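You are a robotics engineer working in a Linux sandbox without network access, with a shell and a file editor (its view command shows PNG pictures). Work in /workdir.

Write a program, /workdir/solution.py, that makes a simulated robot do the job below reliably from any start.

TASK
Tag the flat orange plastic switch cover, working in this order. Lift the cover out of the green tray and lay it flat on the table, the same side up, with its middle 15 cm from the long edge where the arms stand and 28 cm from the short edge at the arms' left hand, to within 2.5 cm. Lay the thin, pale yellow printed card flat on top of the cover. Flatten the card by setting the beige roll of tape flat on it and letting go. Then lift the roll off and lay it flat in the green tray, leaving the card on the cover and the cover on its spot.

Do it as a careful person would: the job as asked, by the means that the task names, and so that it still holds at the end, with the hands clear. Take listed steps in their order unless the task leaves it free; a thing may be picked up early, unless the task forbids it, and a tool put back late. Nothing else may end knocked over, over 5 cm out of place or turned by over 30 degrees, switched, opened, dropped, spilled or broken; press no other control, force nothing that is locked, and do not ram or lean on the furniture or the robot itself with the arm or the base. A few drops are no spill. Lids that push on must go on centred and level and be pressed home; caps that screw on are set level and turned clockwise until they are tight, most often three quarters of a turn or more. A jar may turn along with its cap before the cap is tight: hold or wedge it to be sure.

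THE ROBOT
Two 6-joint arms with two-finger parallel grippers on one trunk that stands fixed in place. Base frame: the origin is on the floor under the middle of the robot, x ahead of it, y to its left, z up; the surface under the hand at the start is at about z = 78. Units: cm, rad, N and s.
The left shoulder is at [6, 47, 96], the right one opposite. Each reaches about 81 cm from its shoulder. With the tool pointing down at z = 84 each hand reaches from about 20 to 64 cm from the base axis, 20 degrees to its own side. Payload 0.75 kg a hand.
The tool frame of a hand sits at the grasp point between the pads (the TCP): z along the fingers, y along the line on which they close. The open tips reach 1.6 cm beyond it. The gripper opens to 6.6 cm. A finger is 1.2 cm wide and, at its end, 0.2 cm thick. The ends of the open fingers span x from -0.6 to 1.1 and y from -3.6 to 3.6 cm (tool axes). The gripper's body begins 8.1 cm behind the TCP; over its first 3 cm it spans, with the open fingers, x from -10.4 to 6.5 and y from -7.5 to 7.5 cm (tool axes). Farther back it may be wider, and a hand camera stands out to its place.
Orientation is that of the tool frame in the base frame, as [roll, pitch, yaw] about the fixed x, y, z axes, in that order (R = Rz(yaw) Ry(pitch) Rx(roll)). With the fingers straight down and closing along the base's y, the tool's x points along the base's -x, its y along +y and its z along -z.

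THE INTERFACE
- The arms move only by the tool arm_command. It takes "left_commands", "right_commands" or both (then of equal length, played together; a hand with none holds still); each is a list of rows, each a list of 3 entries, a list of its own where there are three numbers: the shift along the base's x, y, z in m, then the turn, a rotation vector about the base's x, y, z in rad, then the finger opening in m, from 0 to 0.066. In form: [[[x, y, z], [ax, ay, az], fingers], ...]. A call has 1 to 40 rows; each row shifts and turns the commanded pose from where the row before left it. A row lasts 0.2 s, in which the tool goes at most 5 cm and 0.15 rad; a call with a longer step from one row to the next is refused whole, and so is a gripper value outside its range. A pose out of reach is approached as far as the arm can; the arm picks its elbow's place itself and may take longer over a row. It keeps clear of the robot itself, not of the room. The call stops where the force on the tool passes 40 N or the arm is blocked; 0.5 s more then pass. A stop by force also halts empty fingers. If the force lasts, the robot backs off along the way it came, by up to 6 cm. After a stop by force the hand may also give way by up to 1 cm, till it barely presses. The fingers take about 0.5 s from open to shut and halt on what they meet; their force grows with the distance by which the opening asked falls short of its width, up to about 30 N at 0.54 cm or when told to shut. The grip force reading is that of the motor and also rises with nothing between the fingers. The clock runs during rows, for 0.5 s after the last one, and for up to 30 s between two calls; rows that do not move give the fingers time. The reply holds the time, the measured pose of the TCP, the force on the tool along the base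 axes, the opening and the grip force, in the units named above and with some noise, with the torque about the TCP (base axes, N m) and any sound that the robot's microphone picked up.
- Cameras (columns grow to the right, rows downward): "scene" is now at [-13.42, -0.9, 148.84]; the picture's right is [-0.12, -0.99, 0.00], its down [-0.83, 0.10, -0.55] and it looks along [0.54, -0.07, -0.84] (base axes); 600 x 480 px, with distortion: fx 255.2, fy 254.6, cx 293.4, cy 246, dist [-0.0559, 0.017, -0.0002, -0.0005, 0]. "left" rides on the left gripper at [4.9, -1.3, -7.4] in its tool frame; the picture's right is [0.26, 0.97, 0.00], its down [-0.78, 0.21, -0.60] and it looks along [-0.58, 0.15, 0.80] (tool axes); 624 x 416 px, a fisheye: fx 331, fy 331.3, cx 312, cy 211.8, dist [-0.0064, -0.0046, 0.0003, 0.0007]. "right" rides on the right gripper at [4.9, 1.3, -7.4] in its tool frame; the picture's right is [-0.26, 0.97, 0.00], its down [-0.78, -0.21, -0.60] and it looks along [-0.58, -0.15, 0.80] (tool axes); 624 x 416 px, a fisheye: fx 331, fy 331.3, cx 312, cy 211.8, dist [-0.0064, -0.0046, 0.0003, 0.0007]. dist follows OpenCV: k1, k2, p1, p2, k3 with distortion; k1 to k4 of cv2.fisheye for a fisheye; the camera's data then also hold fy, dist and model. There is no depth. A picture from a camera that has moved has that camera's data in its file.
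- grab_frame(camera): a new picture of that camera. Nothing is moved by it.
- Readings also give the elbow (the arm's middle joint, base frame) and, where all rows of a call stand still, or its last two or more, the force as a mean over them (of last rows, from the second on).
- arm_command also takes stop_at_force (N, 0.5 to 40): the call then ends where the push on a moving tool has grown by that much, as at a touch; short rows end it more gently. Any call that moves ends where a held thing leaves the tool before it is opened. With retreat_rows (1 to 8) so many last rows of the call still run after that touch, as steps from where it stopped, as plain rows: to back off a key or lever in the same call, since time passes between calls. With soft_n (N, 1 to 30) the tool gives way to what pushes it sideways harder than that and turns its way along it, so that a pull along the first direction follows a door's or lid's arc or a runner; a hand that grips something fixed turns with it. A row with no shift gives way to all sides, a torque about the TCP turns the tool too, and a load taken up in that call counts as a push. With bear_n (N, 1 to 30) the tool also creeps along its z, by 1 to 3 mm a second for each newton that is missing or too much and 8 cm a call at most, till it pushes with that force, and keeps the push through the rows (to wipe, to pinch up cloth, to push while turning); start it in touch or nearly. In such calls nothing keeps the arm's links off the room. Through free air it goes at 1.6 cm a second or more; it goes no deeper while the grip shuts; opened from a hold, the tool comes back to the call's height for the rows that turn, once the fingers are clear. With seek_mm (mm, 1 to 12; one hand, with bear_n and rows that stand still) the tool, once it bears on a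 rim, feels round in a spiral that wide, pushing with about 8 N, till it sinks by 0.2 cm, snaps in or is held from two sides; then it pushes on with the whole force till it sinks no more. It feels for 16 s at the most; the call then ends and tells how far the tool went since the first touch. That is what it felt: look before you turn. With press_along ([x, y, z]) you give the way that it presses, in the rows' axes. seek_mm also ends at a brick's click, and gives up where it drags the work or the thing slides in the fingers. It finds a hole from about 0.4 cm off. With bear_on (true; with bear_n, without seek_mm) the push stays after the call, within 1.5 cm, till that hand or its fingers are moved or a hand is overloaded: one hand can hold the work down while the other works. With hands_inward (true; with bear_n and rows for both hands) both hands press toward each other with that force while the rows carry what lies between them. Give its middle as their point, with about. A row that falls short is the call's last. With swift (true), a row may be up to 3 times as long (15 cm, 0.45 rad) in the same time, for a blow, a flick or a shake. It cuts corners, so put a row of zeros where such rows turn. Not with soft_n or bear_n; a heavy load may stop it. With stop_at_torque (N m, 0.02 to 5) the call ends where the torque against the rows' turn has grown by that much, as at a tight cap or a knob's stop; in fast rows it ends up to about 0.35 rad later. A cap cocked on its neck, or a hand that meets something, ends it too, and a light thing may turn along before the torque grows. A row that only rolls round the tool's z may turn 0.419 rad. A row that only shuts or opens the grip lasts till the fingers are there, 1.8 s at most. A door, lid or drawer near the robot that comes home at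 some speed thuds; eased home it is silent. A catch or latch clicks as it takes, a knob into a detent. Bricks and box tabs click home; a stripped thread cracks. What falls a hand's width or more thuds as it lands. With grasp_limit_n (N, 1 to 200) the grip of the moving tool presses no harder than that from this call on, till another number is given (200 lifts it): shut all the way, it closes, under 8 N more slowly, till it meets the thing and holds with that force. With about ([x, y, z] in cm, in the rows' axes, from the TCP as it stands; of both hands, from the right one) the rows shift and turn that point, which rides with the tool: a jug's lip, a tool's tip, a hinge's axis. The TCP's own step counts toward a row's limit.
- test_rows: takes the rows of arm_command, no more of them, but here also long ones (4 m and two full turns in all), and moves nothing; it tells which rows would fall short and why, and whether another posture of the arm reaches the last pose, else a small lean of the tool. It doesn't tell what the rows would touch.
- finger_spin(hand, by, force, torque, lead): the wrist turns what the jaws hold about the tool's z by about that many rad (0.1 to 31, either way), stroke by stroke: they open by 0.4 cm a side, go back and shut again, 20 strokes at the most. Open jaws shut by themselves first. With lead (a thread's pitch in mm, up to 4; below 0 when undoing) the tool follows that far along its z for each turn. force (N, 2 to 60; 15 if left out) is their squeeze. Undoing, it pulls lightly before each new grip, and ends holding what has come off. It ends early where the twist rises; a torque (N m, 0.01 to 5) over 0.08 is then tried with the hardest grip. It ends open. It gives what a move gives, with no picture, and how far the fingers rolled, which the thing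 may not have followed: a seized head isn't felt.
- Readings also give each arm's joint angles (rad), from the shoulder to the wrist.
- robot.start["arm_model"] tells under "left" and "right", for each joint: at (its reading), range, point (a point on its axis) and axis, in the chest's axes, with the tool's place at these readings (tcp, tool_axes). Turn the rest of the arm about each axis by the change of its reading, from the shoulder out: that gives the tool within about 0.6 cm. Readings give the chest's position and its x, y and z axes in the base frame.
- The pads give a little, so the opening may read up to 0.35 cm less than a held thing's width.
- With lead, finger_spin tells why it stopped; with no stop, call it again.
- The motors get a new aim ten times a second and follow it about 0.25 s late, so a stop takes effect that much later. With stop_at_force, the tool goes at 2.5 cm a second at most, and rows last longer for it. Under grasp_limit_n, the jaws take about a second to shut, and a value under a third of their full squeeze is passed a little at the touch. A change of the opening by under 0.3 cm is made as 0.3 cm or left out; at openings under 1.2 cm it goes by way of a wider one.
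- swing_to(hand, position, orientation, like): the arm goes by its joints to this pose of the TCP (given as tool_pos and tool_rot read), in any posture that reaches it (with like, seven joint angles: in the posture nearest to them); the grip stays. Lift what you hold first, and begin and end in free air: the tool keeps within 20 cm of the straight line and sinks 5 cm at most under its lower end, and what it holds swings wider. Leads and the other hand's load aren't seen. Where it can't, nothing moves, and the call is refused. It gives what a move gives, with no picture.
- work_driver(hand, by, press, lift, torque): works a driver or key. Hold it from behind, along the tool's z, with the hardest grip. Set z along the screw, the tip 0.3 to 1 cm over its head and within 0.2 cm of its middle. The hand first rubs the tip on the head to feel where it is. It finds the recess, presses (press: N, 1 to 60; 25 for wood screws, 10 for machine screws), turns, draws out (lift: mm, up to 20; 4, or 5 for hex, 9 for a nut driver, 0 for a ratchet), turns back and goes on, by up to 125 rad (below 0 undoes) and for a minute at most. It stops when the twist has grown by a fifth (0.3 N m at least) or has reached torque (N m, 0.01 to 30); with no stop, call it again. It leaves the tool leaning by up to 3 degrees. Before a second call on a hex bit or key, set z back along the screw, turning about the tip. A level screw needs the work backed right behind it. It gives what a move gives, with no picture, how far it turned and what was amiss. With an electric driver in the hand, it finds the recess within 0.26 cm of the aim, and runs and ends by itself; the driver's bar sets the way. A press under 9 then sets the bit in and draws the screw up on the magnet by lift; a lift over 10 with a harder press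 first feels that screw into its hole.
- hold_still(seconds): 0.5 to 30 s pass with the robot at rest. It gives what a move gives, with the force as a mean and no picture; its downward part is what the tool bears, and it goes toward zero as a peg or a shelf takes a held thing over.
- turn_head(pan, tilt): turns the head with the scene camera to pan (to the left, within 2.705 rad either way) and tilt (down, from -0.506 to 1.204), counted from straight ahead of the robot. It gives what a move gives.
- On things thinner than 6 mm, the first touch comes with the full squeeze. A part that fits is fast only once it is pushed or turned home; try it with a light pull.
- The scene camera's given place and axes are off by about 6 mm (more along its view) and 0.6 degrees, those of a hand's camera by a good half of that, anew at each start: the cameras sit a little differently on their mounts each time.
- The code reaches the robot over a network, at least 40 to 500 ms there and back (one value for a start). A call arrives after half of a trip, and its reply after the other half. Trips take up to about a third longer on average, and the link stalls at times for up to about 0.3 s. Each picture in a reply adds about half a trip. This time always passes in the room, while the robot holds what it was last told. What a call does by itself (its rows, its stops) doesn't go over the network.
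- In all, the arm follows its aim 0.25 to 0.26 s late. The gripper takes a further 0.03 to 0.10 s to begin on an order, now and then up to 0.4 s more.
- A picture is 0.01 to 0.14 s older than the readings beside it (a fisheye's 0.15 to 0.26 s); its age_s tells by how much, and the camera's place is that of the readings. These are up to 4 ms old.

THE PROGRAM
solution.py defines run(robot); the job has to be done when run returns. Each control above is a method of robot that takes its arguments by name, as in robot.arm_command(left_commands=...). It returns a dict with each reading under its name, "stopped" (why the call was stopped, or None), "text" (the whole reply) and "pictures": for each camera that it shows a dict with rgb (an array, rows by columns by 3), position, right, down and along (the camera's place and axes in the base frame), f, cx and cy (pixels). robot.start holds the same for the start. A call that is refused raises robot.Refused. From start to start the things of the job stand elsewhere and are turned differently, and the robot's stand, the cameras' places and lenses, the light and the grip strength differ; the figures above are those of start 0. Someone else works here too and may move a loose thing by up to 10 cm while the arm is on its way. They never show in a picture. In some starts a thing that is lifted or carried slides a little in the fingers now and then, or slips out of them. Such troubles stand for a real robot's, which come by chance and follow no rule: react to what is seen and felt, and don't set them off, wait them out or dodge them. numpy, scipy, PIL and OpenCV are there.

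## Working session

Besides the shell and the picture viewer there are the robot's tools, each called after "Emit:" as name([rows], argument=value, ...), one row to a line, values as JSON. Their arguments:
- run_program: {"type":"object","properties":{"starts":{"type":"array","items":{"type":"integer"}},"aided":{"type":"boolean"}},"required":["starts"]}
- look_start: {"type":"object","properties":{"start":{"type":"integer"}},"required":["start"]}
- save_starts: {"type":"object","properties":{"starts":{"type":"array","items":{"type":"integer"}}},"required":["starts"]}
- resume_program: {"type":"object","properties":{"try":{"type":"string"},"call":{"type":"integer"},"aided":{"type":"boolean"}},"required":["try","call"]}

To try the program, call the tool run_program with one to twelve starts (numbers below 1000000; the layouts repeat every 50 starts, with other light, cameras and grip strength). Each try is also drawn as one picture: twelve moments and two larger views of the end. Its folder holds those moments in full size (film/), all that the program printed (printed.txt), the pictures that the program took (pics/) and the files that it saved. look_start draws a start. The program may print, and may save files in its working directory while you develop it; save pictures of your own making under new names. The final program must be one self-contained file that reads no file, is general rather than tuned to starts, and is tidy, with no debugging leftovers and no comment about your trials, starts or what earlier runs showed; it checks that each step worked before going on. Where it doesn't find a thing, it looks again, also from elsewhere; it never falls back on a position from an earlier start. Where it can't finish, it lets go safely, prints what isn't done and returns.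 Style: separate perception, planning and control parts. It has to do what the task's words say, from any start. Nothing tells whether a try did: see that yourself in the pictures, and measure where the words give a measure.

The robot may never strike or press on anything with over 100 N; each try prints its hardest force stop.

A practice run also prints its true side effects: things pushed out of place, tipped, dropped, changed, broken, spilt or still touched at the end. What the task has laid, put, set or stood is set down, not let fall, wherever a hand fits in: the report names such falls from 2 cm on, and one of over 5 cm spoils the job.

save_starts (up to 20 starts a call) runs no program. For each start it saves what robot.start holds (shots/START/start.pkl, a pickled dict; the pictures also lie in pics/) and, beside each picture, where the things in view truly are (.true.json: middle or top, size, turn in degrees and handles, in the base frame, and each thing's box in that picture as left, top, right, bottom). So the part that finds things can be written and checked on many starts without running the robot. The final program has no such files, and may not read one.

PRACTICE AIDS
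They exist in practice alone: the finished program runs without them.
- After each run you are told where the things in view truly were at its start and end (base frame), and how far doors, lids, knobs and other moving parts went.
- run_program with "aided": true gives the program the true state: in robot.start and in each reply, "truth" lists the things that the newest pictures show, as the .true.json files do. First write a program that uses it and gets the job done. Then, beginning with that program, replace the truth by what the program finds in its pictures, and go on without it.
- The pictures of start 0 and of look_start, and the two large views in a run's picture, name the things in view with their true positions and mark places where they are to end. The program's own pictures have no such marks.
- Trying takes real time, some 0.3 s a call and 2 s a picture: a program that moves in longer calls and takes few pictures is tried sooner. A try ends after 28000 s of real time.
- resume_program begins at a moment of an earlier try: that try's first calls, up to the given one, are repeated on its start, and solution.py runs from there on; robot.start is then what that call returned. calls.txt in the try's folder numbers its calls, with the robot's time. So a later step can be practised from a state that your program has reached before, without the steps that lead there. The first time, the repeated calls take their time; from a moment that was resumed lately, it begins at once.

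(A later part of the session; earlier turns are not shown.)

```bash
cd /workdir && cat src/27_card.py; cat dev/hooks.py; cat dev/lg.sh; cat dev/chk.py
```

```text
def tipped(pose, pivot, azimuth, angle):
    """A pose turned about a level axis through a pivot, so that what pointed toward azimuth dips by an angle."""
    swing = turn(angle * heading(azimuth + np.pi / 2))
    return Pose(pivot + swing @ (pose.position - pivot), swing @ pose.axes)


def azimuth_of(pose):
    """Which way a pose's z axis points, seen from above."""
    return float(np.arctan2(pose.axes[1, 2], pose.axes[0, 2]))


def card_grips(card, azimuth):
    """Tool poses (in the card's frame) that hold the card by its faces with a level hand pointing toward azimuth."""
    forward = heading(azimuth - card.yaw)
    axes = tool_axes(azimuth - card.yaw, np.pi / 2, -np.pi / 2)
    for aside in np.arange(-5.0, 5.1, 1.0):
        line = aside * axes[:, 0] + np.arange(-8.0, 0.0, 0.05)[:, None] * forward
        on_card = line[CARD.side_distance(line) < 0.0]
        if len(on_card):
            depth = -CARD.side_distance(on_card[0] + CARD_OVERLAP * forward)
            if depth > 0.9:
                cost = 0.05 * aside ** 2 + 1.5 * (CARD_OVERLAP - depth)
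                yield Choice(cost, at_finger(on_card[0], axes, CARD_OVERLAP))


def under_card(held, opening):
    """The pose of a hand that has opened this wide with its lower finger where it was in the held pose."""
    return held.shifted(-held.axes[:, 1] * opening / 2)


def backed_off(tool, distance, height=0.0):
    """A nearly level tool pose, drawn back from where it points and raised."""
    return tool.shifted(-distance * heading(azimuth_of(tool))).raised(height)


def near_edge(tool):
    """Where the edge of a held card crosses the fingers."""
    return tool.place([np.mean(FINGER_X), 0.0, TIP - CARD_OVERLAP])


@dataclass
class Pinch:
    """The open hand around the card's overhang, the shut hand with the card's far end on the table, and the grip."""
    opened: Pose
    shut: Pose
    grip: Pose
    dip: float


def pinch_choices(planner, scene, azimuths, dips=np.radians([8, 14, 20])):
    """For each azimuth, the cheapest way to take the overhanging card by its faces."""
    card = scene.poses[CARD]
    around = Surroundings(scene, without=[CARD])
    for azimuth in azimuths:
        choices = []
        for grip in card_grips(card, azimuth):
            level = card @ grip.pose
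            room = scene.corner.local(level.place([[x, 0.0, TIP] for x in FINGER_X]))[:, 1].min()
            length = np.max((card.place(CARD.corners) - near_edge(level)) @ heading(azimuth))
            for dip in dips if room > 0.4 else ():
                dipped = tipped(level, near_edge(level), azimuth, dip)
                opened = under_card(dipped, FULL_OPENING).raised(-1.2)
                shut = opened.raised(max(0.0, length * np.sin(dip) - 2.2))
                cost = (grip.cost + 8.0 * dip ** 2 + 0.1 * length + 2.0 * np.exp(-room / 0.5)
                        + planner.cost(opened, FULL_OPENING, around, WRIST_UP))
                if cost < np.inf and planner.room(backed_off(opened, 6.5, 5.0), WRIST_UP) > 0.0:
                    choices.append(Choice(cost, then=Pinch(opened, shut, grip.pose, dip)))
        if choices:
            yield cheapest(choices)


def card_viewpoint(planner, scene, tool, margin):
    """A level tool pose, moved along the table's edge until the hand's camera sees all of the card with a margin."""
    corners = scene.poses[CARD].place(CARD.corners)
    for step in range(9):
        aside = tool.shifted(-step * scene.corner.axes[:, 0])
        if planner.room(aside, WRIST_UP) < 0.0:
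            return tool.shifted(-max(step - 1, 0) * scene.corner.axes[:, 0])
        if aside.local(corners)[:, 0].max() < CAMERA_X - margin:
            break
    return aside


@dataclass
class Laying:
    """The card's final pose, the grip, and the way down: the card pivots on the cover while the hand's dip grows."""
    card: Pose
    grip: Pose
    azimuth: float
    reach: float        # from the card's near edge to the pivot
    tilt: float         # of the card and the hand when the card first touches
    dip: float          # of the hand when it lets go

    @property
    def touch(self):
        return self.reach * np.sin(self.tilt)

    def tool(self, height, opening=None):
        """The tool pose when the card's near edge is so high over the cover; it levers shut fingers a little apart."""
        level = self.card @ self.grip
        tilt = np.arcsin(min(height, self.touch) / self.reach)
        dip = np.interp(height, [CARD_RELEASE, self.touch], [self.dip, self.tilt])
        shift = height * UP + self.reach * (1.0 - np.cos(tilt)) * heading(self.azimuth)
        opening = CARD_OVERLAP * np.sin(dip - tilt) if opening is None else opening
        return under_card(tipped(level, near_edge(level), self.azimuth, dip).shifted(shift), opening)

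    def viewpoint(self):
        """The tool pose from which the hand's camera sees the whole cover below the held card."""
        axes = self.tool(0.0).axes
        return Pose(self.card.position - axes @ [-0.5, 6.5, 10.5], axes)

    def stations(self):
        """Tool poses along the way, with the fingers' opening at each."""
        lowered = self.tool(0.0, FULL_OPENING)
        return [(self.viewpoint(), 0.0), (self.tool(self.touch), 0.0), (self.tool(CARD_RELEASE), 0.0),
                (lowered, FULL_OPENING), (backed_off(lowered, 2.0), FULL_OPENING)]


def pivot_reach(cover, card, edge, azimuth):
    """How far from its near edge a laid card last lies on the cover, and how far it stands out beyond that."""
    corners = card.place(CARD.corners)
    outlines = (points[:, :2].astype(np.float32) for points in (corners, cover.place(COVER.rim(0.0))))
    shared = cv2.intersectConvexConvex(*outlines)[1][:, 0]
    reach = np.max((shared - edge[:2]) @ heading(azimuth)[:2])
    return reach, np.max((corners - edge) @ heading(azimuth)) - reach


def plan_laying(planner, scene, grip, azimuths=np.radians(np.arange(-150, 61, 7.5))):
    """The cheapest way to lay the held card on the cover: far end first, with the lower finger ending beside it."""
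    cover = scene.poses[COVER]
    around = Surroundings(scene, without=[CARD], close=[COVER])
    others = Surroundings(scene, without=[CARD, COVER])
    choices = []
    for azimuth in azimuths:
        centred = Pose.flat(*scene.top(COVER), azimuth - azimuth_of(grip))
        for offset in np.arange(0.0, 2.1, 0.2):
            card = centred.shifted(-offset * heading(azimuth))
            if COVER.side_distance(cover.local((card @ grip).place([[x, 0.0, TIP] for x in FINGER_X]))).min() > 0.3:
                break
        if others.from_things(card.place(CARD.skeleton)).min() < -0.3:
            continue
        reach, beyond = pivot_reach(cover, card, near_edge(card @ grip), azimuth)
        for tilt, dip in np.radians([(22, 32), (22, 38), (27, 32), (27, 38), (32, 38)]):
            laying = Laying(card, grip, azimuth, reach, tilt, dip)
            if beyond * np.sin(tilt) < COVER.height - 0.4 and laying.touch > CARD_RELEASE + 0.8:
                cost = max(planner.cost(pose, opening, around, WRIST_UP) for pose, opening in laying.stations())
                wedging = 30.0 * max(0.0, tilt - 0.48)      # a steep card can make the cover shoot out from under it
                choices.append(Choice(cost + 5.0 * dip ** 2 + wedging + offset + 0.5 * beyond
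                                      + 2.0 * np.sin(card.yaw - cover.yaw) ** 2, then=laying))
    return cheapest(choices)


def plan_pinch(planner, scene, azimuths=np.radians(np.arange(-110, -19, 7.5))):
    """The cheapest way to take the overhanging card, counting what laying it down will then cost."""
    best = Choice(np.inf)
    for pinch in sorted(pinch_choices(planner, scene, azimuths), key=lambda choice: choice.cost):
        cost = pinch.cost + plan_laying(planner, scene, pinch.then.grip).cost
        best = min(best, Choice(cost, then=pinch.then), key=lambda choice: choice.cost)
    return best


def overhang_goal(scene):
    """The y (in the corner's frame) at which the card's middle should lie to be taken."""
    card = scene.corner.inverse() @ scene.poses[CARD]
    reach = card.place(CARD.corners)[:, 1].max() - card.position[1]
    return min(-CARD_INSIDE, CARD_OVERHANG - reach)


@dataclass
class Stroke:
    """One arm's shut fingertips, with these tool axes, start at a point (from a thing's top) and go by a shift."""
    side: str
    axes: np.ndarray
    point: np.ndarray
    shift: np.ndarray

    def start(self, scene, shape):
        return at_finger(scene.top(shape) + self.point, self.axes)


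def finger_choices(planner, point):
    """Tool axes with which to work at a point with the shut fingertips, which lose their hold if they lean more."""
    toward = point - planner.model.shoulder
    for aside, tilt, roll in product((0.0, -0.5, 0.5), np.radians([10, 22, 32, 39]), np.radians([0, -45, -90, 45, 90])):
        axes = tool_axes(np.arctan2(toward[1], toward[0]) + aside, tilt, roll)
        if planner.posture(viewpoint(axes, point)) is not None:
            yield Choice(4.0 * tilt ** 3 + 3.0 * (tilt > 0.6) + 0.5 * abs(aside), then=axes)


def slide_cost(planner, scene, shape, stroke):
    """The cost of the most awkward pose along a stroke that presses on a thing."""
    around = Surroundings(scene, without=[shape], close=[COVER, CARD])
    tool = stroke.start(scene, shape).raised(0.8)
    shares = np.linspace(0.0, 1.0, 1 + int(np.ceil(np.linalg.norm(stroke.shift) / 4.0)))
    return max(planner.cost(tool.shifted(share * stroke.shift), 0.0, around) for share in shares)


def plan_slide(planners, scene, shape, point, shift):
    """The cheapest way to press on a thing at a point and slide it by a shift, or by a part of it at first."""
    def judged(planner, hand, share):
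        stroke = Stroke(planner.side, hand.then, point, share * shift)
        return Choice(0.5 * (hand.cost + slide_cost(planner, scene, shape, stroke)), then=stroke)

    starts = [Choice(judged(planner, hand, 0.0).cost, then=(planner, hand))
              for planner in planners for hand in finger_choices(planner, scene.top(shape))]
    shares = [1.0] + [share for share in (0.7, 0.5, 0.35, 0.2) if share * np.linalg.norm(shift) > 3.5]
    best = Choice(np.inf)
    for share, start in product(shares, sorted(starts, key=lambda choice: choice.cost)):
        unfinished = 0.0 if share == 1.0 else 3.0 - 2.0 * share
        if start.cost + unfinished < best.cost:
            best = cheapest([best, judged(*start.then, share).plus(unfinished)])
    return best


def plan_centring(planners, scene):
    """The stroke that slides the cover to the middle of the tray."""
    shift = (scene.poses[TRAY].position - scene.poses[COVER].position) * LEVEL
    return plan_slide(planners, scene, COVER, np.zeros(3), shift)


def plan_stack_shift(planners, scene):
    """The stroke that slides the cover back onto its spot together with the card that lies on it."""
    point = (scene.top(COVER) - scene.poses[CARD].position) / 2
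    return plan_slide(planners, scene, CARD, point, (scene.spot - scene.poses[COVER].position) * LEVEL)


def plan_withdrawal(planners, scene):
    """The stroke that slides the cover out from under a card that leans on it, by a part of it that has no window."""
    card, cover = scene.poses[CARD], scene.poses[COVER]
    around = Surroundings(scene, without=[COVER], close=[CARD])

    def bare(point):
        return min(CARD.side_distance(card.levelled().local(cover.place(point))), 2.0) - 0.4 * np.linalg.norm(point)

    solid = [[0.0, y, 0.0] for y in np.arange(-2.0, 2.1)] + list(box_points((-4.4, 4.4), (2.2, 2.2), (0.0, 0.0)))
    point = cover.axes @ max((side * np.array(point) for point in solid for side in (-1, 1)), key=bare)
    for length, aside in product(np.arange(3.0, 13.0), (0.0, -0.5, 0.5, -1.0, 1.0)):
        shift = length * about_z(aside) @ unit((cover.position - card.position) * LEVEL)
        moved = cover.shifted(shift).place(COVER.skeleton)
        free = CARD.side_distance(card.levelled().local(moved)).min() > 1.5 and around.from_things(moved).min() > 0.0
        if free and TABLE.side_distance(scene.table.local(moved)).max() < 0.0:
            return plan_slide(planners, scene, COVER, point, shift)
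    return Choice(np.inf)


def nudge(planner, scene, axes):
    """The stroke with given tool axes that pushes the card by its edge toward the cover's middle, and its cost."""
    card = scene.poses[CARD]
    missing = (scene.poses[COVER].position - card.position) * LEVEL
    forward = unit(missing)
    around = Surroundings(scene, without=[CARD], close=[COVER])
    tool = at_finger([*card.position[:2], TABLE_Z + 0.9], axes)
    finger = tool.place(np.vstack([finger_corners(0.0, side, back=0.6) for side in (-1, 1)]))
    back = next(b for b in np.arange(0.0, 12.0, 0.1)
                if CARD.side_distance(card.local(finger - b * forward)).min() > 0.0) + RUN_UP
    costs = [planner.cost(tool.shifted((run - back) * forward), 0.0, around)
             for run in np.arange(0.0, RUN_UP + min(np.linalg.norm(missing), 4.0), 0.25)]
    free = int(np.argmax(np.r_[costs, np.inf] == np.inf))
    if 0.25 * free < RUN_UP + 0.6:
        return Choice(np.inf)
    cost = costs[0] + 0.25 * (len(costs) - free) + 2.0 * abs(axes[:, 1] @ forward) - 2.0 * axes[:, 2] @ forward
    return Choice(cost, then=Stroke(planner.side, axes, tool.place([np.mean(FINGER_X), 0.0, TIP]) - back * forward
                                    - card.position, 0.25 * (free - 1) * forward))


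def plan_nudge(planners, scene):
    choices = []
    for planner in planners:
        for hand in finger_choices(planner, scene.poses[CARD].position):
            stroke = nudge(planner, scene, hand.then)
            choices.append(Choice(hand.cost + stroke.cost, then=stroke.then))
    return cheapest(choices)


def plan_drag(planners, scene):
    """The next straight stroke that slides the card toward a place at the left edge where the left hand can take it."""
    card = scene.poses[CARD]
    start = scene.corner.local(card.position)
    around = Surroundings(scene, without=[CARD])
    skeleton = card.place(CARD.skeleton) + COVER.height / 2 * UP
    gap = min(0.5, around.from_things(skeleton).min() - 0.1)
    points = [scene.corner.axes @ [-1.0, -1.5, 0.0], *(CARD.corners * [0.78, 0.64, 0.0] @ card.axes.T)]
    goals = {x: np.array([x, overhang_goal(scene), start[2]])
             for x in sorted({start[0], *np.arange(10.0, 40.0, 4.0)}, key=lambda x: abs(x - start[0]))}

    def stroke_to(via):
        """Presses near the card's middle or, if that's hard to reach, on a corner that stays over the table."""
        shift = scene.corner.axes @ (via - start)
        return cheapest(plan_slide(planners, scene, CARD, point, shift).plus(0.0 if point is points[0] else 2.0)
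                        for point in points if scene.corner.local(card.position + point + shift)[1] < -2.0)

    def passable(a, b):
        shifts = (np.linspace(a, b, 2 + int(flat_distance(a, b))) - start) @ scene.corner.axes.T
        return around.from_things((skeleton + shifts[:, None]).reshape(-1, 3)).min() > gap

    @cache
    def pinch_cost(x):
        later = scene.with_pose(CARD, card.shifted(scene.corner.axes @ (goals[x] - start)))
        return plan_pinch(planners[0], later, np.radians([-90, -75, -60, -45, -30])).cost

    def best_route(routes):
        best = Choice(np.inf)
        for via, x in routes:
            cost = 0.15 * (flat_distance(start, via) + flat_distance(via, goals[x]))
            promising = flat_distance(start, via) > 0.4 and cost + 7.0 < best.cost
            if promising and passable(start, via) and passable(via, goals[x]) and cost + pinch_cost(x) < best.cost:
                best = cheapest([best, stroke_to(via).plus(cost + pinch_cost(x))])
        return best

    straight = best_route((goal, x) for x, goal in goals.items())
    bent = ((np.array([x + dx, start[1] + dy, start[2]]), x) for x, dy, dx in product(goals, (0, 5, -5), (0, 6, -6)))
    return straight if straight.cost < np.inf else best_route(bent).plus(3.0)


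def plan_clearing(planners, scene):
    """A free place for the roll, away from the cover's spot and, if possible, off the card's way to the left edge."""
    others = Surroundings(scene, without=[ROLL])

    def room(position):
        gap = others.from_things(position + ROLL.skeleton + 0.3 * UP).min()
        moved = flat_distance(position, scene.poses[ROLL].position)
        return min(gap + 6.0, flat_distance(position, scene.spot) - 5.0, moved)

    def frees_card(position):
        return plan_drag(planners, scene.with_pose(ROLL, Pose.flat(*position))).cost < np.inf

    places = [scene.corner.place([x, y, 0.0]) for x, y in product((7.0, 28.0, 34.0), np.arange(-7.0, -50.0, -7.0))]
    places = [position for position in sorted(places, key=room, reverse=True)[:8]
              if room(position) > 7.0 and plan_transfer(planners, scene, ROLL, position) is not None]
    return next(filter(frees_card, places), places[0] if places else None)



# ---- development hooks ----
import pickle, traceback, sys
np.set_printoptions(precision=2,suppress=True,linewidth=220)
_NAMES={'blank switch cover':COVER,'head route card':CARD,'tape roll':ROLL,'moulder good tray':TRAY}
import builtins
_OUT=[]
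def print(*a): _OUT.append(' '.join(map(str,a)))
_LOG=[]; _T={}; _N=[0]; _LAST={}
def _p(p): return 'None' if p is None else f"{p.position}y{np.degrees(p.yaw):.0f}"+(f"t{np.degrees(p.tilt):.1f}" if p.tilt>1e-3 else '')
def _t(shape): 
    t=_T.get(shape)
    return '' if t is None else f"T{t['centre']}y{t['yaw']:.0f}t{t['tilt']}z{t['foot_top_z']}"+('' if t['n']==_N[0] else '(old)')
class _Robot:
    def __init__(s,r):
        s._r=r; s.start=dict(r.start); s.Refused=r.Refused
        if len(s.start.get('pictures') or {})<3:
            _RESUMED.append(1)
            s.start['pictures']={c:r.grab_frame(camera=c)['pictures'][c] for c in ('left','right')}; _N[0]+=2; _LOG.extend([(-i,'grab_frame',{'camera':c},{},{c:{}}) for i,c in enumerate(('left','right'))])
    def __getattr__(s,n):
        f=getattr(s._r,n)
        def g(**kw):
            _N[0]+=1; r=f(**kw)
            for t in r.get('truth',[]) or []:
                if t['name'] in _NAMES and 'centre' in t: _T[_NAMES[t['name']]]={**t,'n':_N[0]}
            if 'left_tool_pos' in r: _LAST.update(r)
            if n=='grab_frame': print(f"   pic {_N[0]} {kw['camera']}",*[sh.name+_t(sh) for sh in (COVER,CARD,ROLL) if sh in _T and _T[sh]['n']==_N[0]])
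            extra=[k for k in r if k not in s.start and k not in ('truth','taken','stopped','text','pictures') and 'mean' not in k and 'allow' not in k and 'so far' not in k]
            if r.get('stopped') or extra: print(f"   !! {_N[0]} {n} stopped={r.get('stopped')}",[(k,str(r[k])[:150]) for k in extra])
            _LOG.append((_N[0],n,kw,{k:v for k,v in r.items() if k not in ('pictures','text')},{k:{a:b for a,b in v.items() if a!='rgb'} for k,v in (r.get('pictures') or {}).items()}))
            return r
        return g
def _wrap(cls,name,after):
    f=getattr(cls,name) if cls else globals()[name]
    def g(*a,**k):
        r=f(*a,**k); after(r,*a,**k); return r
    if cls: setattr(cls,name,g)
    else: globals()[name]=g
def _st(a): return f"[{_N[0]} t{a.reply['time']:.0f}] {a.side[0]} at{a.pose.position} w{a.width:.2f}"
def _err(a,g): return f"err{a.pose.position-g.position}{np.degrees(turn_vector(a.pose.axes@g.axes.T)).round(1)}"
def _gl(r,a,*p,**k):
    who=sys._getframe(2).f_code.co_name; print(' ',_st(a),who,_err(a,p[-1]))
    if who in ('lay_card','nudge_card') and _T and _STOP: a.robot.grab_frame(camera='scene')
_wrap(Arm,'glide',_gl)
_wrap(Arm,'swing_to',lambda r,a,p,*x,**k: print(' ',_st(a),'swing_to',_err(a,p),'q',a.joints))
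_wrap(Arm,'touch_down',lambda r,a: print(' ',_st(a),'touch_down','F',a.reply.get(a.side+'_mean force')))
_wrap(Arm,'rub',lambda r,a,s: print(' ',_st(a),'rub',s))
_wrap(Arm,'grip',lambda r,a,w,*x: print(' ',_st(a),'grip',w,a.reply[a.side+'_finger_force']))
_F=[None]
_FINDS=[]
def _raw(p): return (p.position,p.axes)
def _fd(r,v,sh,e):
    _F[0]=r; _FINDS.append((_N[0],sh.name,_raw(v.camera),np.packbits(v.hidden),_raw(e.pose),e.sideways,e.height,e.tilt,e.pivot,r and _raw(r.pose)))
_wrap(None,'find',_fd)
def _f(): return 'nofit' if _F[0] is None else f"vis{_F[0].visible:.2f} m{_F[0].matched:.2f} odd{_F[0].oddness:.1f}"
for _n in ('locate_level','locate_leaning'): _wrap(None,_n,lambda r,v,rd,b,sh,d,p,*a: print('  locate',sh.name,'exp',_p(p),'->',r and (_p(r[0])+f" lean{np.degrees(turn_vector(r[1].lean)).round(1)} rise{r[1].rise:.2f}"),_f()))
_wrap(None,'inspect',lambda r,v,sh,p,d,*a,**k: sys._getframe(2).f_code.co_name.startswith('locate') or print('  inspect',sh.name,'rel',r and (str((p.inverse()@r).position)+str(np.degrees(turn_vector((p.inverse()@r).axes)).round(1))),_f()))
_wrap(Handler,'survey',lambda r,j,*a,**k: print('SURVEY corner',_p(j.scene.corner),*[f"{s.name}{_p(p and j.scene.corner.inverse()@p)}" for s,p in j.scene.poses.items()]))
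_wrap(None,'plan_transfer',lambda r,P,sc,sh,*a: print('LEG',sh.name,r and f"{r.side} tilt{np.degrees(np.arccos(-r.grip.axes[2,2])):.0f}{'lo' if r.grip.axes[0,0]<0 else 'hi'} {_p(r.pick)} -> {_p(r.place)}"))
_wrap(None,'plan_drag',lambda r,*a: print('DRAG',round(r.cost,1),r.then and (r.then.shift,np.degrees(np.arccos(-r.then.axes[2,2])).round())))
def _lay(r,pl,sc,g,*a):
    if sys._getframe(2).f_code.co_name!='plan_pinch': l=r.then; print('LAY',l and f"az{np.degrees(l.azimuth):.0f} dip{np.degrees(l.tilt):.0f}-{np.degrees(l.dip):.0f} r{l.reach:.1f} card{_p(l.card)} cover{_p(sc.poses[COVER])} cost{r.cost:.1f}")
_wrap(None,'plan_laying',_lay)
def _pin(r,pl,sc,*a):
    if sys._getframe(2).f_code.co_name!='pinch_cost': p=r.then; print('PINCH',p and f"az{np.degrees(azimuth_of(p.opened)):.0f} dip{np.degrees(p.dip):.0f} grip{p.grip.position} cost{r.cost:.1f}")
_wrap(None,'plan_pinch',_pin)
_wrap(Job,'next_action',lambda r,*a: print('STEP',r and r.__name__))
_wrap(None,'plan_nudge',lambda r,*a: print('STEP nudge',round(r.cost,1),r.then and (r.then.side,r.then.point,r.then.shift,r.then.axes[:,2],r.then.axes[:,1])))
_wrap(None,'overlap',lambda r,*a: print('  overlap',round(r,2)))
_wrap(None,'plan_withdrawal',lambda r,*a: print('STEP pull',round(r.cost,1),r.then and (r.then.side,r.then.point,r.then.shift,r.then.axes[:,2])))
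_RESUMED=[]
_adv=Job.advance
def _advance(j):
    try: return _adv(j)
    except Setback: raise
    except Exception: print("CRASH "+" ".join(traceback.format_exc().split("\n")[-2:-5:-1])); print("  "+traceback.format_exc()[-1500:].replace("\n","\n  ")); raise
Job.advance=_advance
_survey=Handler.survey
def _seeded(h):
    if _RESUMED and h.surveyed is None:
        h.park(); h.robot.turn_head(pan=0.05,tilt=0.95); r=h.robot.grab_frame(camera='scene'); c=find_corner(View(r['pictures']['scene']))
        h.surveyed=Scene(c,{s:Pose.flat(*t['centre'][:2],t['foot_top_z'][0],np.radians(t['yaw'])) for s,t in _T.items()})
    return _survey(h)
Handler.survey=_seeded
_STOP=[]
#STOP
class _Done(BaseException): pass
def _stop(r,*a,**k): raise _Done()
_FORCE=[x for x in _STOP if x.startswith('force')]; _STOP=[x for x in _STOP if not x.startswith('force')]
_look=Handler.look
def _flook(h,sh,d):
    if 'force_return' in _FORCE and h.load and h.load.shape is CARD: _FORCE.remove('force_return'); raise Setback('forced')
    _look(h,sh,d)
    if 'force_miss' in _FORCE and d is SECOND_LOOK_WRIST_UP and not h.load and 'force_return' not in _FORCE: _FORCE.remove('force_miss'); h.scene=h.scene.shifted(np.array([0,3.0,0]))
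Handler.look=_flook
for _n in _STOP: _wrap(Handler,_n,_stop)
_run=run
def run(robot):
    try: _run(_Robot(robot))
    except _Done: pass
    except Exception: print("CRASH "+" ".join(traceback.format_exc().split("\n")[-2:-5:-1])); print("  "+traceback.format_exc()[-1500:].replace("\n","\n  "))
    pickle.dump(_LOG,open('log.pkl','wb')); pickle.dump(_FINDS,open('finds.pkl','wb')); open('dbg.txt','w').write('\n'.join(_OUT)+'\n')
    builtins.print(' | '.join([l[:250 if l.startswith("CRASH") else 70] for l in _OUT if not l.startswith((' ','SURVEY','LEG','DRAG','PINCH','LAY','STEP'))][:6]))
#!/bin/sh
# lg.sh rundir from to : condensed log
f=/workdir/runs/$1/dbg.txt; [ -f $f ] || f=/workdir/runs/$1/printed.txt
python3 - "$f" "${2:-0}" "${3:-9999}" "${4:-}" <<'P'
import sys,re
n=0; last={}
for l in open(sys.argv[1]):
    l=l.rstrip(); m=re.match(r'\s*(?:\[|pic |!! )(\d+)',l)
    if m: n=int(m.group(1))
    if l.lstrip().startswith('pic'):
        out=[]
        for name,val in re.findall(r'(cover|card|roll|tray)T(\[.*?\]y-?\d+t\d+z\[.*?\])',l):
            if last.get(name)!=val: out.append(name+val)
            last[name]=val
        l=' '.join(l.split()[:3])+' '+' '.join(out)
    if 'stopped=None' in l and 'so far' in l: continue
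    if int(sys.argv[2])<=n<=int(sys.argv[3]):
        if sys.argv[4]!='v' and re.match(r'\s*\[',l) and ('settle' in l or 'rise' in l or 'grip 6.6' in l): continue
        print(re.sub(r'  +',' ',l)[:200])
P
# per run: steps, and the true stack when the roll was first seen resting on the card
import sys,glob,re,numpy as np
for d in sorted(sum([glob.glob('/workdir/runs/'+a) for a in sys.argv[1:]],[])):
    T={};steps=[];stack='';last=''
    for l in open(d+'/dbg.txt'):
        for n,c,t in re.findall(r'(cover|card|roll)T\[(.*?)\]y-?\d+t(\d+)',l): T[n]=(np.array(eval(c)),int(t))
        if l.startswith('STEP') and not l.startswith(('STEP nudge','STEP pull')):
            w=l.split(); k={'laying the cover':'C','laying the card':'K','flattening the card':'R','laying the roll':'T','centring the card':'n','getting the cover':'b','taking the roll':'x','lay_cover':'C','move_card':'K','flatten_card':'R','stow_roll':'T','nudge_card':'n','shift_stack':'b','clear_roll':'x','withdraw_cover':'w'}.get(' '.join(w[1:4]),'.'); steps.append(k)
            if k=='T' and not stack and T: stack=f"roll-card{(T['roll'][0]-T['card'][0]).round(1)} t{T['roll'][1]} card-cover{(T['card'][0]-T['cover'][0]).round(1)} t{T['card'][1]}"
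        if l.startswith(('Setback','Blocked','CRASH')): steps.append('!')
        if l.startswith('LAY'): last=' '.join(l.split()[1:4])
    print(d.split('/')[-1],''.join(steps),stack,last)
```

```bash
cd /workdir && ls runs | tail -20; dev/lg.sh 033_start102 70 110; echo ------; dev/lg.sh $(ls runs | grep '^035') 0 110
```

```text
029_start71
029_start72
029_start73
030_start63
031_start68
032_start63
033_start100
033_start101
033_start102
033_start103
033_start104
033_start105
033_start74
033_start75
033_start76
033_start77
033_start78
033_start79
034_start102
035_start102
 [70 t120] l at[37.16 -0.61 82.01] w0.62 lay_card err[-0.06 -0.17 0.17][-0.2 -0.2 0.1]
 [71 t123] l at[38.63 -0.51 82.44] w6.59 lay_card err[-0.03 -0.07 -0.11][-0.3 0. 0.5]
 [72 t125] l at[35.96 -0.63 82.2 ] w6.59 lay_card err[ 0.33 -0.1 -0.24][0.2 0.2 0.2]
 [73 t126] l at[33.86 -0.72 88.04] w6.59 lay_card err[-0.1 -0.07 -0.16][-0.1 -0. 0. ]
pic 76 scene cover[45.2, -2.9, 78.9]y1t0z[78.0, 79.8] card[44.4, -3.0, 79.8]y-178t0z[79.8, 79.8]
SURVEY corner [29.73 26.04 78. ]y-0 tray[ 18. -54.89 0. ]y-0 cover[ 15.05 -27.6 0. ]y2 card[ 14.52 -28.21 1.8 ]y2 roll[ 8.92 -11.5 0. ]y-1
STEP flatten_card
LEG roll left tilt20lo [38.55 14.46 78. ]y-1 -> [44.27 -1.99 79.8 ]y-15
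 [80 t142] l at[33.07 14.7 89.76] w6.59 swing_to err[ 0.28 0.1 -1.58][ 1. 1.9 -0.1] q [ 1. 0.23 1.87 -0.35 0.91 1.17]
pic 81 left 
 locate roll exp [38.55 14.46 78. ]y-1 -> [38.09 12.79 78. ]y-1 lean[2. 0.6 0. ] rise0.09 vis0.80 m1.00 odd0.5
pic 82 scene 
 inspect roll rel None vis0.40 m1.00 odd0.0
 [83 t145] l at[35.91 17.45 88.23] w4.41 pick err[-0.1 -0.04 0.11][-0.2 0.1 0.2]
pic 85 left 
 locate roll exp [38.09 12.79 78. ]y-1 -> [37.95 13.04 78. ]y-1 lean[ 1.9 0.7 -0. ] rise0.04 vis0.59 m0.92 odd0.3
 [86 t149] l at[38.31 17.99 80.76] w4.41 pick err[-0.17 0.31 -0.19][0.4 0.1 0.3]
 [87 t150] l at[38.52 17.61 80.92] w4.41 pick err[ 0.04 -0.07 -0.03][ 0. 0. -0.1]
 [88 t152] l at[38.57 17.55 80.94] w1.67 grip 0.0 31.1
 [89 t154] l at[38.45 17.65 84.88] w1.67 carry err[-0.12 0.1 -0.36][ 0.4 0.5 -0.2]
pic 90 left roll[38.3, 14.0, 84.3]y-119t1z[81.9, 86.8]
 inspect roll rel [-0.19 0.43 0.04][ 0.1 -0.2 -0. ] vis0.35 m0.90 odd0.0
 [91 t159] l at[42.66 7.44 86.24] w1.53 carry err[ 0.01 0.09 -0.45][-0.2 0.1 0.4]
pic 92 left card[43.7, -11.2, 78.0]y-177t0z[78.0, 78.0] roll[42.5, 3.7, 84.4]y-119t10z[80.9, 87.9]
 inspect roll rel [ 1.04 -0.15 -1.35][ -1.5 -10.1 -0. ] vis0.42 m0.97 odd1.2
 [93 t162] l at[42.71 7.22 88.21] w1.53 carry err[ 0.05 -0.22 -0.45][ 0.3 0.4 -0. ]
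pic 94 left roll[42.5, 3.5, 86.3]y-119t9z[82.8, 89.7]
 inspect roll rel [ 0. 0.01 -0.02][ 0. -0.1 0. ] vis0.43 m0.92 odd0.0
 [95 t167] l at[45.49 0.28 89.2 ] w1.53 carry err[ 0.3 -0.3 0.53][-1.2 -0.7 -0. ]
pic 96 left roll[44.4, -3.2, 87.4]y-126t1z[84.8, 90.0]
 inspect roll rel [ 0.17 -0.07 -0.09][-1.7 -3.7 0. ] vis0.41 m0.78 odd0.5
pic 97 scene roll[44.4, -3.3, 87.4]y-126t1z[84.8, 90.0]
 inspect roll rel [-0.34 -0.29 -0. ][ 0. 0. -0.] vis0.61 m0.99 odd0.0
 [100 t177] l at[45.53 0.57 84.02] w1.53 touch_down F [4.93, -6.52, 3.76]
 [101 t178] l at[45.58 0.56 84.44] w4.42 grip 4.4 0.2
Setback: a place is out of the left arm's reach
pic 105 scene roll[44.2, -2.8, 82.2]y-127t0z[79.8, 84.6]
SURVEY corner [29.73 25.92 78. ]y-0 tray[ 17.87 -54.82 0. ]y-0 cover[ 15.53 -27.75 0. ]y2 card[ 13.89 -36.25 0. ]y3 roll[ 14.22 -27.91 1.8 ]y-1
STEP clear_roll
LEG roll left tilt20lo [43.77 -2.08 79.8 ]y-62 -> [63.68 18.7 78. ]y-60
LEG roll left tilt20lo [43.77 -2.08 79.8 ]y-62 -> [63.68 18.7 78. ]y-60
 [107 t193] l at[40.86 3.09 92.1 ] w6.59 swing_to err[-0.16 0.1 -1.04][0.7 0.7 0.2] q [ 0.87 0.55 1.28 0.08 0.99 -0.23]
pic 108 left 
 locate roll exp [43.77 -2.08 79.8 ]y-62 -> [43.79 -3.27 79.8 ]y-62 lean[1.4 1.1 0. ] rise-0.00 vis0.95 m0.96 odd0.4
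pic 109 scene 
 inspect roll rel [-0.19 -0.19 0. ][-0. -0. 0.] vis0.76 m0.86 odd0.0
 [110 t196] l at[38.72 -3.47 89.73] w4.42 pick err[ 0.06 0.09 -0.2 ][ 0.3 -0. 0.1]
------
pic 4 scene cover[45.2, -2.9, 78.9]y1t0z[78.0, 79.8] card[44.4, -3.0, 79.8]y-178t0z[79.8, 79.8] roll[38.7, 13.7, 80.4]y-118t0z[78.0, 82.8]
pic 6 scene 
SURVEY corner [30.31 25.92 78. ]y-1 tray[ 18.01 -54.59 0. ]y0 cover[ 15.5 -28.5 0. ]y1 card[ 14.23 -27.94 1.8 ]y3 roll[ 8.48 -11.29 0. ]y-3
STEP flatten_card
LEG roll left tilt20lo [38.57 14.46 78. ]y11 -> [44.62 -2.59 79.8 ]y-15
 [10 t145] l at[32.8 13.58 90.59] w6.59 swing_to err[-0.1 0.21 -0.75][1. 0.7 0. ] q [ 1.04 0.28 1.77 -0.38 1.03 1.42]
pic 11 left 
 locate roll exp [38.57 14.46 78. ]y11 -> [38.13 12.76 78. ]y11 lean[2. 0.5 0. ] rise0.16 vis0.75 m1.00 odd0.6
pic 12 scene 
 inspect roll rel None vis0.40 m1.00 odd0.0
 [13 t148] l at[34.95 16.92 88.25] w4.41 pick err[-0.15 0.01 0.13][ 0. -0.2 -0. ]
pic 19 left 
 locate roll exp [38.13 12.76 78. ]y11 -> [37.91 12.92 78. ]y11 lean[ 1.9 0.7 -0. ] rise0.06 vis0.55 m0.95 odd0.6
 [20 t157] l at[37.3 17.5 81.06] w4.41 pick err[-0.15 -0.07 0.11][-0.3 0.1 -0.2]
 [21 t158] l at[37.36 17.56 81.05] w2.09 grip 0.0 30.4
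 [22 t161] l at[37.18 17.75 89.76] w2.09 carry err[-0.18 0.19 -0.59][0.7 0.8 0.4]
pic 23 left roll[38.3, 14.0, 89.1]y-120t1z[86.6, 91.6]
 inspect roll rel None nofit
 [24 t166] l at[42.24 7.24 91.98] w2.09 carry err[ 0.08 -0.03 -0.37][-0. 0.6 -0.1]
pic 25 left roll[42.0, 3.5, 91.4]y-136t1z[88.8, 93.9]
 inspect roll rel None nofit
 [26 t171] l at[45.52 0.32 91.95] w2.09 carry err[ 0.03 0.04 -0.4 ][-0.4 0.5 0.4]
pic 27 left roll[44.5, -3.3, 91.4]y-146t2z[88.8, 94.0]
 inspect roll rel None nofit
pic 28 scene roll[44.5, -3.3, 91.4]y-146t2z[88.8, 94.1]
 inspect roll rel [-0.41 -0.07 -0. ][-0. -0. -0.] vis0.54 m1.00 odd0.0
pic 29 scene 
 inspect card rel [ 0.05 -0.02 0. ][-0. 0. -0.2] vis0.57 m1.00 odd0.0
 [32 t182] l at[45.72 0.29 82.91] w2.09 touch_down F [-1.46, 1.98, 7.33]
 [33 t183] l at[45.7 0.34 82.81] w4.38 grip 4.4 0.0
 [34 t186] l at[43.37 0.84 89.03] w4.38 put err[ 0.05 -0.15 -0.33][0.3 0.2 0. ]
```

```bash
cd /workdir && cat dev/t24.py; python3 dev/t24.py '/workdir/runs/03*' | head -80
```

```text
exec(open('/workdir/dev/R.py').read().split("if __name__")[0])
rows=[]
for run in sorted(glob.glob(sys.argv[1] if len(sys.argv)>1 else '/workdir/runs/0[12]*')):
    try: txt=open(run+'/dbg.txt').read(); L={x[0]:x for x in _U(open(run+'/log.pkl','rb')).load()}
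    except Exception: continue
    def tr(n,d):
        while n in L:
            for t in L[n][3].get('truth',[]) or []:
                if t['name']=='head route card' and 'centre' in t and L[n][1]=='grab_frame': return np.array(t['centre'])
            n+=d
    for m in re.finditer(r'\[(\d+) t\d+\] (\w) at.*touch_down F (\[.*\])\n.*\n +overlap.*\n(?: +!!.*\n)* +\[(\d+) t.*rub \[(.*)\]',txt):
        a,b=int(m[1]),int(m[4]); side={'l':'left','r':'right'}[m[2]]; sh=np.array([float(x) for x in m[5].split()])
        qa,qb=[np.delete(L[k][3][side+'_joint angles'],2) for k in (a,b)]; p0,p1=tr(a+1,-1),tr(b+2,1)
        A=Rotation.from_euler('xyz',L[a][3][side+'_tool_rot']).as_matrix()
        tilt=np.degrees(np.arccos(-A[2,2]))
        if p0 is not None and p1 is not None: rows.append((abs(A[2,1]),f"{run[-12:]} tilt{tilt:.0f} xdip{np.degrees(np.arcsin(-A[2,0])):.0f} ydip{np.degrees(np.arcsin(A[2,1])):.0f} q3 {qa[2]:.2f}-{qb[2]:.2f} q5 {qa[4]:.2f}-{qb[4]:.2f} z{L[a][3][side+'_tool_pos'][2]} want{sh[:2]} err{(p1-p0-sh)[:2]}"))
for _,r in sorted(rows)[::-1][:int(sys.argv[2]) if len(sys.argv)>2 else 45]: print(r)
print(len(rows))
/030_start63 tilt47 xdip0 ydip47 q3 1.27-1.35 q5 0.15-0.07 z79.24 want[-1.25  0.83] err[ 1.25 -0.83]
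/030_start63 tilt42 xdip1 ydip42 q3 1.19-1.29 q5 0.31-0.24 z79.33 want[-1.25  0.83] err[-0.05 -0.03]
/032_start63 tilt39 xdip1 ydip39 q3 1.16-0.68 q5 0.38-0.67 z79.36 want[10.52  9.38] err[-0.02 -0.28]
/030_start63 tilt35 xdip1 ydip35 q3 1.46-1.54 q5 0.33-0.27 z79.49 want[-1.23  0.87] err[ 0.03 -0.07]
033_start102 tilt33 xdip3 ydip33 q3 1.10-1.21 q5 0.69-0.64 z79.33 want[-1.75  0.  ] err[-0.15 -0.3 ]
033_start102 tilt33 xdip3 ydip33 q3 1.19-1.06 q5 0.66-0.70 z79.37 want[ 2.15 -0.  ] err[-0.25 -0.2 ]
033_start102 tilt33 xdip3 ydip33 q3 1.06-0.93 q5 0.71-0.76 z79.33 want[ 2.01 -0.01] err[-0.21 -0.09]
033_start102 tilt33 xdip3 ydip33 q3 0.95-1.08 q5 0.76-0.70 z79.32 want[-1.91  0.01] err[-0.19 -0.21]
033_start102 tilt33 xdip3 ydip33 q3 1.18-1.07 q5 0.67-0.70 z79.39 want[ 1.88 -0.01] err[-0.18 -0.19]
033_start102 tilt33 xdip3 ydip33 q3 1.22-1.11 q5 0.65-0.68 z79.35 want[ 1.98 -0.01] err[-0.28 -0.19]
033_start102 tilt33 xdip3 ydip33 q3 1.21-1.11 q5 0.65-0.69 z79.37 want[ 1.81 -0.  ] err[-0.41 -0.2 ]
034_start102 tilt33 xdip-3 ydip-33 q3 1.58-1.06 q5 0.50-0.64 z79.47 want[12.43 -0.11] err[0.17 0.01]
033_start102 tilt33 xdip3 ydip33 q3 1.07-1.19 q5 0.72-0.68 z79.35 want[-1.84  0.01] err[-0.16 -0.31]
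033_start100 tilt33 xdip1 ydip33 q3 1.04-1.32 q5 0.72-0.58 z79.5 want[-2.78  3.24] err[-0.32 -0.24]
033_start102 tilt33 xdip3 ydip33 q3 1.07-0.94 q5 0.71-0.76 z79.36 want[ 2.01 -0.01] err[-0.21 -0.29]
033_start102 tilt33 xdip3 ydip33 q3 0.89-1.06 q5 0.80-0.73 z79.34 want[-2.33  0.02] err[-0.27 -0.12]
033_start102 tilt33 xdip3 ydip33 q3 1.06-1.19 q5 0.73-0.67 z79.34 want[-2.09  0.01] err[-0.01 -0.21]
033_start102 tilt33 xdip3 ydip33 q3 1.15-1.11 q5 0.69-0.70 z79.36 want[ 0.54 -0.  ] err[-0.24 -0.1 ]
033_start102 tilt33 xdip4 ydip33 q3 1.20-1.09 q5 0.67-0.71 z79.37 want[ 2.04 -0.01] err[-0.44 -0.19]
033_start102 tilt33 xdip3 ydip32 q3 1.10-1.21 q5 0.71-0.66 z79.37 want[-1.65  0.  ] err[-0.15 -0.3 ]
033_start102 tilt32 xdip4 ydip32 q3 1.05-0.92 q5 0.74-0.79 z79.39 want[ 1.92 -0.01] err[-0.22 -0.09]
033_start102 tilt32 xdip4 ydip32 q3 0.94-1.07 q5 0.79-0.73 z79.35 want[-1.93  0.  ] err[ 0.03 -0.3 ]
034_start102 tilt43 xdip30 ydip-28 q3 0.56-1.81 q5 0.61-0.35 z80.15 want[-1.97 28.21] err[  0.77 -15.31]
/033_start77 tilt24 xdip-2 ydip24 q3 1.00-1.34 q5 0.78-0.60 z79.67 want[0.18 9.14] err[-0.38 -0.04]
033_start101 tilt23 xdip2 ydip23 q3 1.18-1.43 q5 0.70-0.57 z79.7 want[-2.44  3.22] err[-0.36 -0.12]
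033_start102 tilt23 xdip3 ydip23 q3 0.87-1.03 q5 0.96-0.88 z79.42 want[-2.01  0.01] err[-0.19 -0.41]
/030_start63 tilt23 xdip2 ydip23 q3 1.31-1.41 q5 0.65-0.59 z79.62 want[-1.22  0.87] err[-0.08 -0.07]
033_start102 tilt23 xdip3 ydip23 q3 0.88-1.03 q5 0.95-0.88 z79.44 want[-1.8  0. ] err[-0.2 -0.3]
033_start104 tilt23 xdip-1 ydip23 q3 0.93-1.11 q5 0.84-0.74 z79.46 want[0.02 3.74] err[-0.22  0.16]
033_start102 tilt23 xdip3 ydip22 q3 0.89-1.05 q5 0.95-0.87 z79.42 want[-1.92  0.02] err[-0.08 -0.22]
/033_start74 tilt22 xdip2 ydip22 q3 1.37-1.11 q5 0.62-0.76 z79.45 want[4.27 0.05] err[-0.27  0.05]
/033_start76 tilt30 xdip21 ydip21 q3 0.96-1.42 q5 0.75-0.55 z79.3 want[-4.9   5.08] err[-0.2  -0.08]
/033_start74 tilt10 xdip-3 ydip-10 q3 0.97-1.08 q5 1.07-1.03 z79.55 want[ 7.19 14.73] err[0.01 0.07]
034_start102 tilt8 xdip4 ydip-7 q3 1.68-1.42 q5 0.75-0.89 z79.54 want[-0.25  6.97] err[ 0.25 -0.77]
033_start102 tilt33 xdip33 ydip-4 q3 1.19-0.80 q5 0.68-0.88 z79.83 want[1.92 4.99] err[-0.02 -0.19]
033_start102 tilt22 xdip22 ydip-4 q3 0.96-0.83 q5 0.93-0.99 z79.74 want[ 1.73 -0.02] err[-0.33 -0.08]
033_start102 tilt33 xdip33 ydip-4 q3 1.20-1.08 q5 0.68-0.72 z79.84 want[ 2.12 -0.01] err[-0.22 -0.09]
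033_start102 tilt22 xdip22 ydip-4 q3 1.71-0.95 q5 0.59-0.89 z79.77 want[16.18 -0.07] err[-0.08 -0.13]
/033_start79 tilt9 xdip8 ydip2 q3 1.11-1.26 q5 1.02-0.94 z79.62 want[-0.05  4.34] err[-0.15 -0.04]
/031_start68 tilt41 xdip41 ydip-2 q3 0.74-1.55 q5 0.58-0.13 z80.06 want[-8.85  7.49] err[ 0.05 -0.29]
033_start105 tilt22 xdip22 ydip-2 q3 1.19-1.32 q5 0.73-0.66 z79.82 want[0.01 4.67] err[-0.11  0.03]
/033_start78 tilt32 xdip32 ydip-1 q3 1.07-1.36 q5 0.58-0.43 z79.66 want[-1.61  6.05] err[-0.19  0.15]
033_start103 tilt23 xdip23 ydip0 q3 1.33-1.45 q5 0.64-0.56 z79.97 want[0.   3.63] err[-0.3   0.07]
/030_start63 tilt47 xdip47 ydip-0 q3 1.29-1.36 q5 0.17-0.09 z79.84 want[-1.25  0.83] err[ 1.25 -0.83]
034_start102 tilt25 xdip25 ydip0 q3 0.97-1.53 q5 0.78-0.52 z80.05 want[ 0.1  15.73] err[-0.3  -0.53]
47
```

```bash
cd /workdir && dev/lg.sh 034_start102 0 45 v | cut -c1-190; cat runs/034_start102/printed.txt | head; ls runs/034_start102 runs/035_start102
```

```text
pic 4 scene cover[45.2, -2.9, 78.9]y1t0z[78.0, 79.8] card[44.4, -3.0, 79.8]y-178t0z[79.8, 79.8] roll[38.7, 13.7, 80.4]y-118t0z[78.0, 82.8]
pic 6 scene 
SURVEY corner [29.46 25.7 78. ]y-0 tray[ 17.92 -54.67 0. ]y-1 cover[ 15.86 -28.75 0. ]y1 card[ 14.6 -27.96 1.8 ]y2 roll[ 9.13 -11.22 0. ]y-4
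STEP flatten_card
LEG roll left tilt20lo [38.57 14.46 78. ]y11 -> [44.63 -2.69 79.8 ]y-15
 [7 t138] l at[ 56.53 48.98 133.54] w6.59 grip 6.6 0.0
 [10 t145] l at[32.77 13.65 90.56] w6.59 swing_to err[-0.14 0.28 -0.78][1.6 0.9 0. ] q [ 1.04 0.28 1.77 -0.38 1.04 1.42]
pic 11 left 
 locate roll exp [38.57 14.46 78. ]y11 -> [38.14 12.78 78. ]y11 lean[2.1 0.5 0. ] rise0.16 vis0.78 m1.00 odd0.6
pic 12 scene 
 inspect roll rel None vis0.40 m1.00 odd0.0
 [13 t148] l at[34.9 16.91 88.24] w4.41 pick err[-0.22 -0.02 0.12][0. 0.2 0.3]
 [14 t149] l at[36.12 17.25 85.32] w4.41 settle err[-0. 0.12 0.02][-0.4 -0.1 0.3]
 [15 t150] l at[36.04 17.44 85.12] w4.41 settle err[-0.08 0.31 -0.18][ 0.4 0.3 -0.1]
 [16 t152] l at[36.19 17.2 85.24] w4.41 settle err[ 0.07 0.07 -0.06][ 0.3 -0.1 -0.1]
pic 17 left 
 locate roll exp [38.14 12.78 78. ]y11 -> [37.95 12.97 78. ]y11 lean[ 2. 0.7 -0. ] rise0.11 vis0.60 m0.97 odd0.4
 [18 t154] l at[37.24 17.71 80.89] w4.41 pick err[-0.25 0.09 -0.07][ 0.3 0.2 -0. ]
 [19 t156] l at[37.35 17.66 80.92] w2.11 grip 0.0 31.0
 [20 t157] l at[37.36 17.65 84.89] w2.11 carry err[ 0.01 -0.01 -0.33][0.2 0.3 0.5]
pic 21 left roll[38.5, 13.9, 84.4]y-120t0z[81.9, 86.8]
 inspect roll rel None nofit
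 [22 t164] l at[42.39 7.21 86.46] w1.74 carry err[ 0.15 0.02 -0.26][-0.2 0.6 0.3]
pic 23 left card[45.3, -11.1, 78.0]y-166t0z[78.0, 78.0] roll[42.8, 3.4, 84.4]y-124t4z[81.6, 87.1]
 inspect roll rel [ 0.61 0.27 -1.55][-0.9 -4.3 -0. ] vis0.44 m0.83 odd1.4
 [24 t168] l at[42.5 7.12 87.98] w1.72 carry err[ 0.11 -0.09 -0.37][ 0.4 -0. 0. ]
pic 25 left roll[42.9, 3.4, 85.9]y-124t3z[83.1, 88.6]
 inspect roll rel [ 0.03 -0.02 0.01][-0.9 -1.5 0. ] vis0.46 m0.65 odd0.2
 [26 t173] l at[45.36 -0.35 88.69] w1.72 carry err[ 0.15 -0.24 0.28][-1.1 0.1 -0.1]
pic 27 left roll[44.7, -4.0, 86.6]y-135t2z[83.9, 89.2]
 inspect roll rel [-0. 0.03 0. ][ 0.1 -0. 0. ] vis0.46 m0.69 odd0.0
pic 28 scene 
 inspect roll rel [-0.42 -0.47 -0. ][-0. 0. -0.] vis0.58 m1.00 odd0.0
pic 29 scene 
 inspect card rel [-0.66 -7.58 -0. ][ 0. 0. 12.8] vis0.61 m1.00 odd0.0
 [30 t179] l at[40.69 10.27 88.81] w1.72 carry err[-0.13 -0.08 0.21][ 0.9 -0.2 -0.2]
pic 31 left roll[41.2, 6.6, 86.5]y-119t2z[83.9, 89.1]
 inspect roll rel [-0. -0.04 -0.03][ 0. -0.2 0. ] vis0.46 m0.69 odd0.0
 [32 t184] l at[37.79 17.54 87.14] w1.62 carry err[-0. 0.01 0.52][ 0. -1. 0.3]
pic 33 left roll[39.5, 14.0, 84.9]y-105t3z[82.1, 87.8]
 inspect roll rel [ 0.44 -0. 0.05][ 0.4 -2.7 0. ] vis0.45 m0.94 odd0.3
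pic 34 scene roll[39.4, 14.1, 85.0]y-105t3z[82.1, 87.8]
 inspect roll rel [ 0.37 0.21 -0. ][ 0. -0. -0.] vis0.47 m1.00 odd0.0
 [35 t189] l at[37.09 17.37 83.9 ] w1.61 settle err[-0.15 0.12 0.15][-0.3 -0.1 0.2]
 [37 t193] l at[37.15 17.3 82.59] w1.61 touch_down F [-1.02, -0.25, 7.17]
 [38 t195] l at[37.15 17.27 82.51] w4.41 grip 4.4 0.1
 [39 t197] l at[35.81 17.15 89.12] w4.41 put err[ 0.02 0.23 -0.25][0.3 0.3 0.5]
SupportGone: the card has been moved off the cover
 [40 t199] l at[35.87 16.94 97.2 ] w4.41 rise err[ 0.06 -0.21 0.08][ 0. -0.1 -0.1]
pic 43 scene roll[38.6, 13.7, 80.4]y-105t0z[78.0, 82.8]
SURVEY corner [29.63 26.04 78. ]y-0 tray[ 18.1 -54.89 0. ]y-0 cover[ 15.47 -27.99 0. ]y2 card[ 15.56 -36.14 0. ]y14 roll[ 8.97 -11.49 0. ]y-1
STEP move_card
PINCH None
PINCH az-60 dip8 grip[2.47 3.81 0. ] cost11.0
PINCH az-45 dip8 grip[2.8 3.95 0. ] cost10.1
PINCH az-60 dip8 grip[2.47 3.81 0. ] cost10.9
PINCH az-60 dip8 grip[2.47 3.81 0. ] cost11.1
PINCH az-60 dip8 grip[2.47 3.81 0. ] cost10.9
PINCH az-45 dip8 grip[1.63 3.94 0. ] cost11.3
PINCH az-45 dip8 grip[1.63 3.94 0. ] cost11.4
PINCH az-45 dip8 grip[1.63 3.94 0. ] cost11.5
PINCH az-45 dip8 grip[1.63 3.94 0. ] cost11.9
DRAG 19.1 (array([-0.25, 6.97, 0. ]), np.float64(10.0))
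PINCH az-60 dip8 grip[2.47 3.81 0. ] cost11.0
PINCH az-45 dip8 grip[2.8 3.95 0. ] cost10.1
PINCH az-60 dip8 grip[2.47 3.81 0. ] cost10.9
PINCH az-60 dip8 grip[2.47 3.81 0. ] cost11.1
PINCH az-60 dip8 grip[2.47 3.81 0. ] cost10.9
PINCH az-45 dip8 grip[1.63 3.94 0. ] cost11.3
PINCH az-45 dip8 grip[1.63 3.94 0. ] cost11.4
PINCH az-45 dip8 grip[1.63 3.94 0. ] cost11.5
PINCH az-45 dip8 grip[1.63 3.94 0. ] cost11.9
DRAG 19.1 (array([-0.25, 6.97, 0. ]), np.float64(10.0))
 [44 t222] r at[ 39.19 -48.24 115.06] w6.59 grip 6.6 0.1
 [45 t226] r at[ 43.19 -14.27 86.55] w6.59 swing_to err[-0.37 -0.36 -0.99][-0.3 1.2 -0.2] q [ 0.72 0.5 1.53 0.02 0.96 -0.83]
SupportGone: the card has been moved off the cover | Done.
runs/034_start102:
calls.txt
dbg.txt
film
film.png
finds.pkl
log.pkl
pics
printed.txt
solution.py

runs/035_start102:
calls.txt
dbg.txt
film
film.png
finds.pkl
log.pkl
pics
printed.txt
solution.py
```

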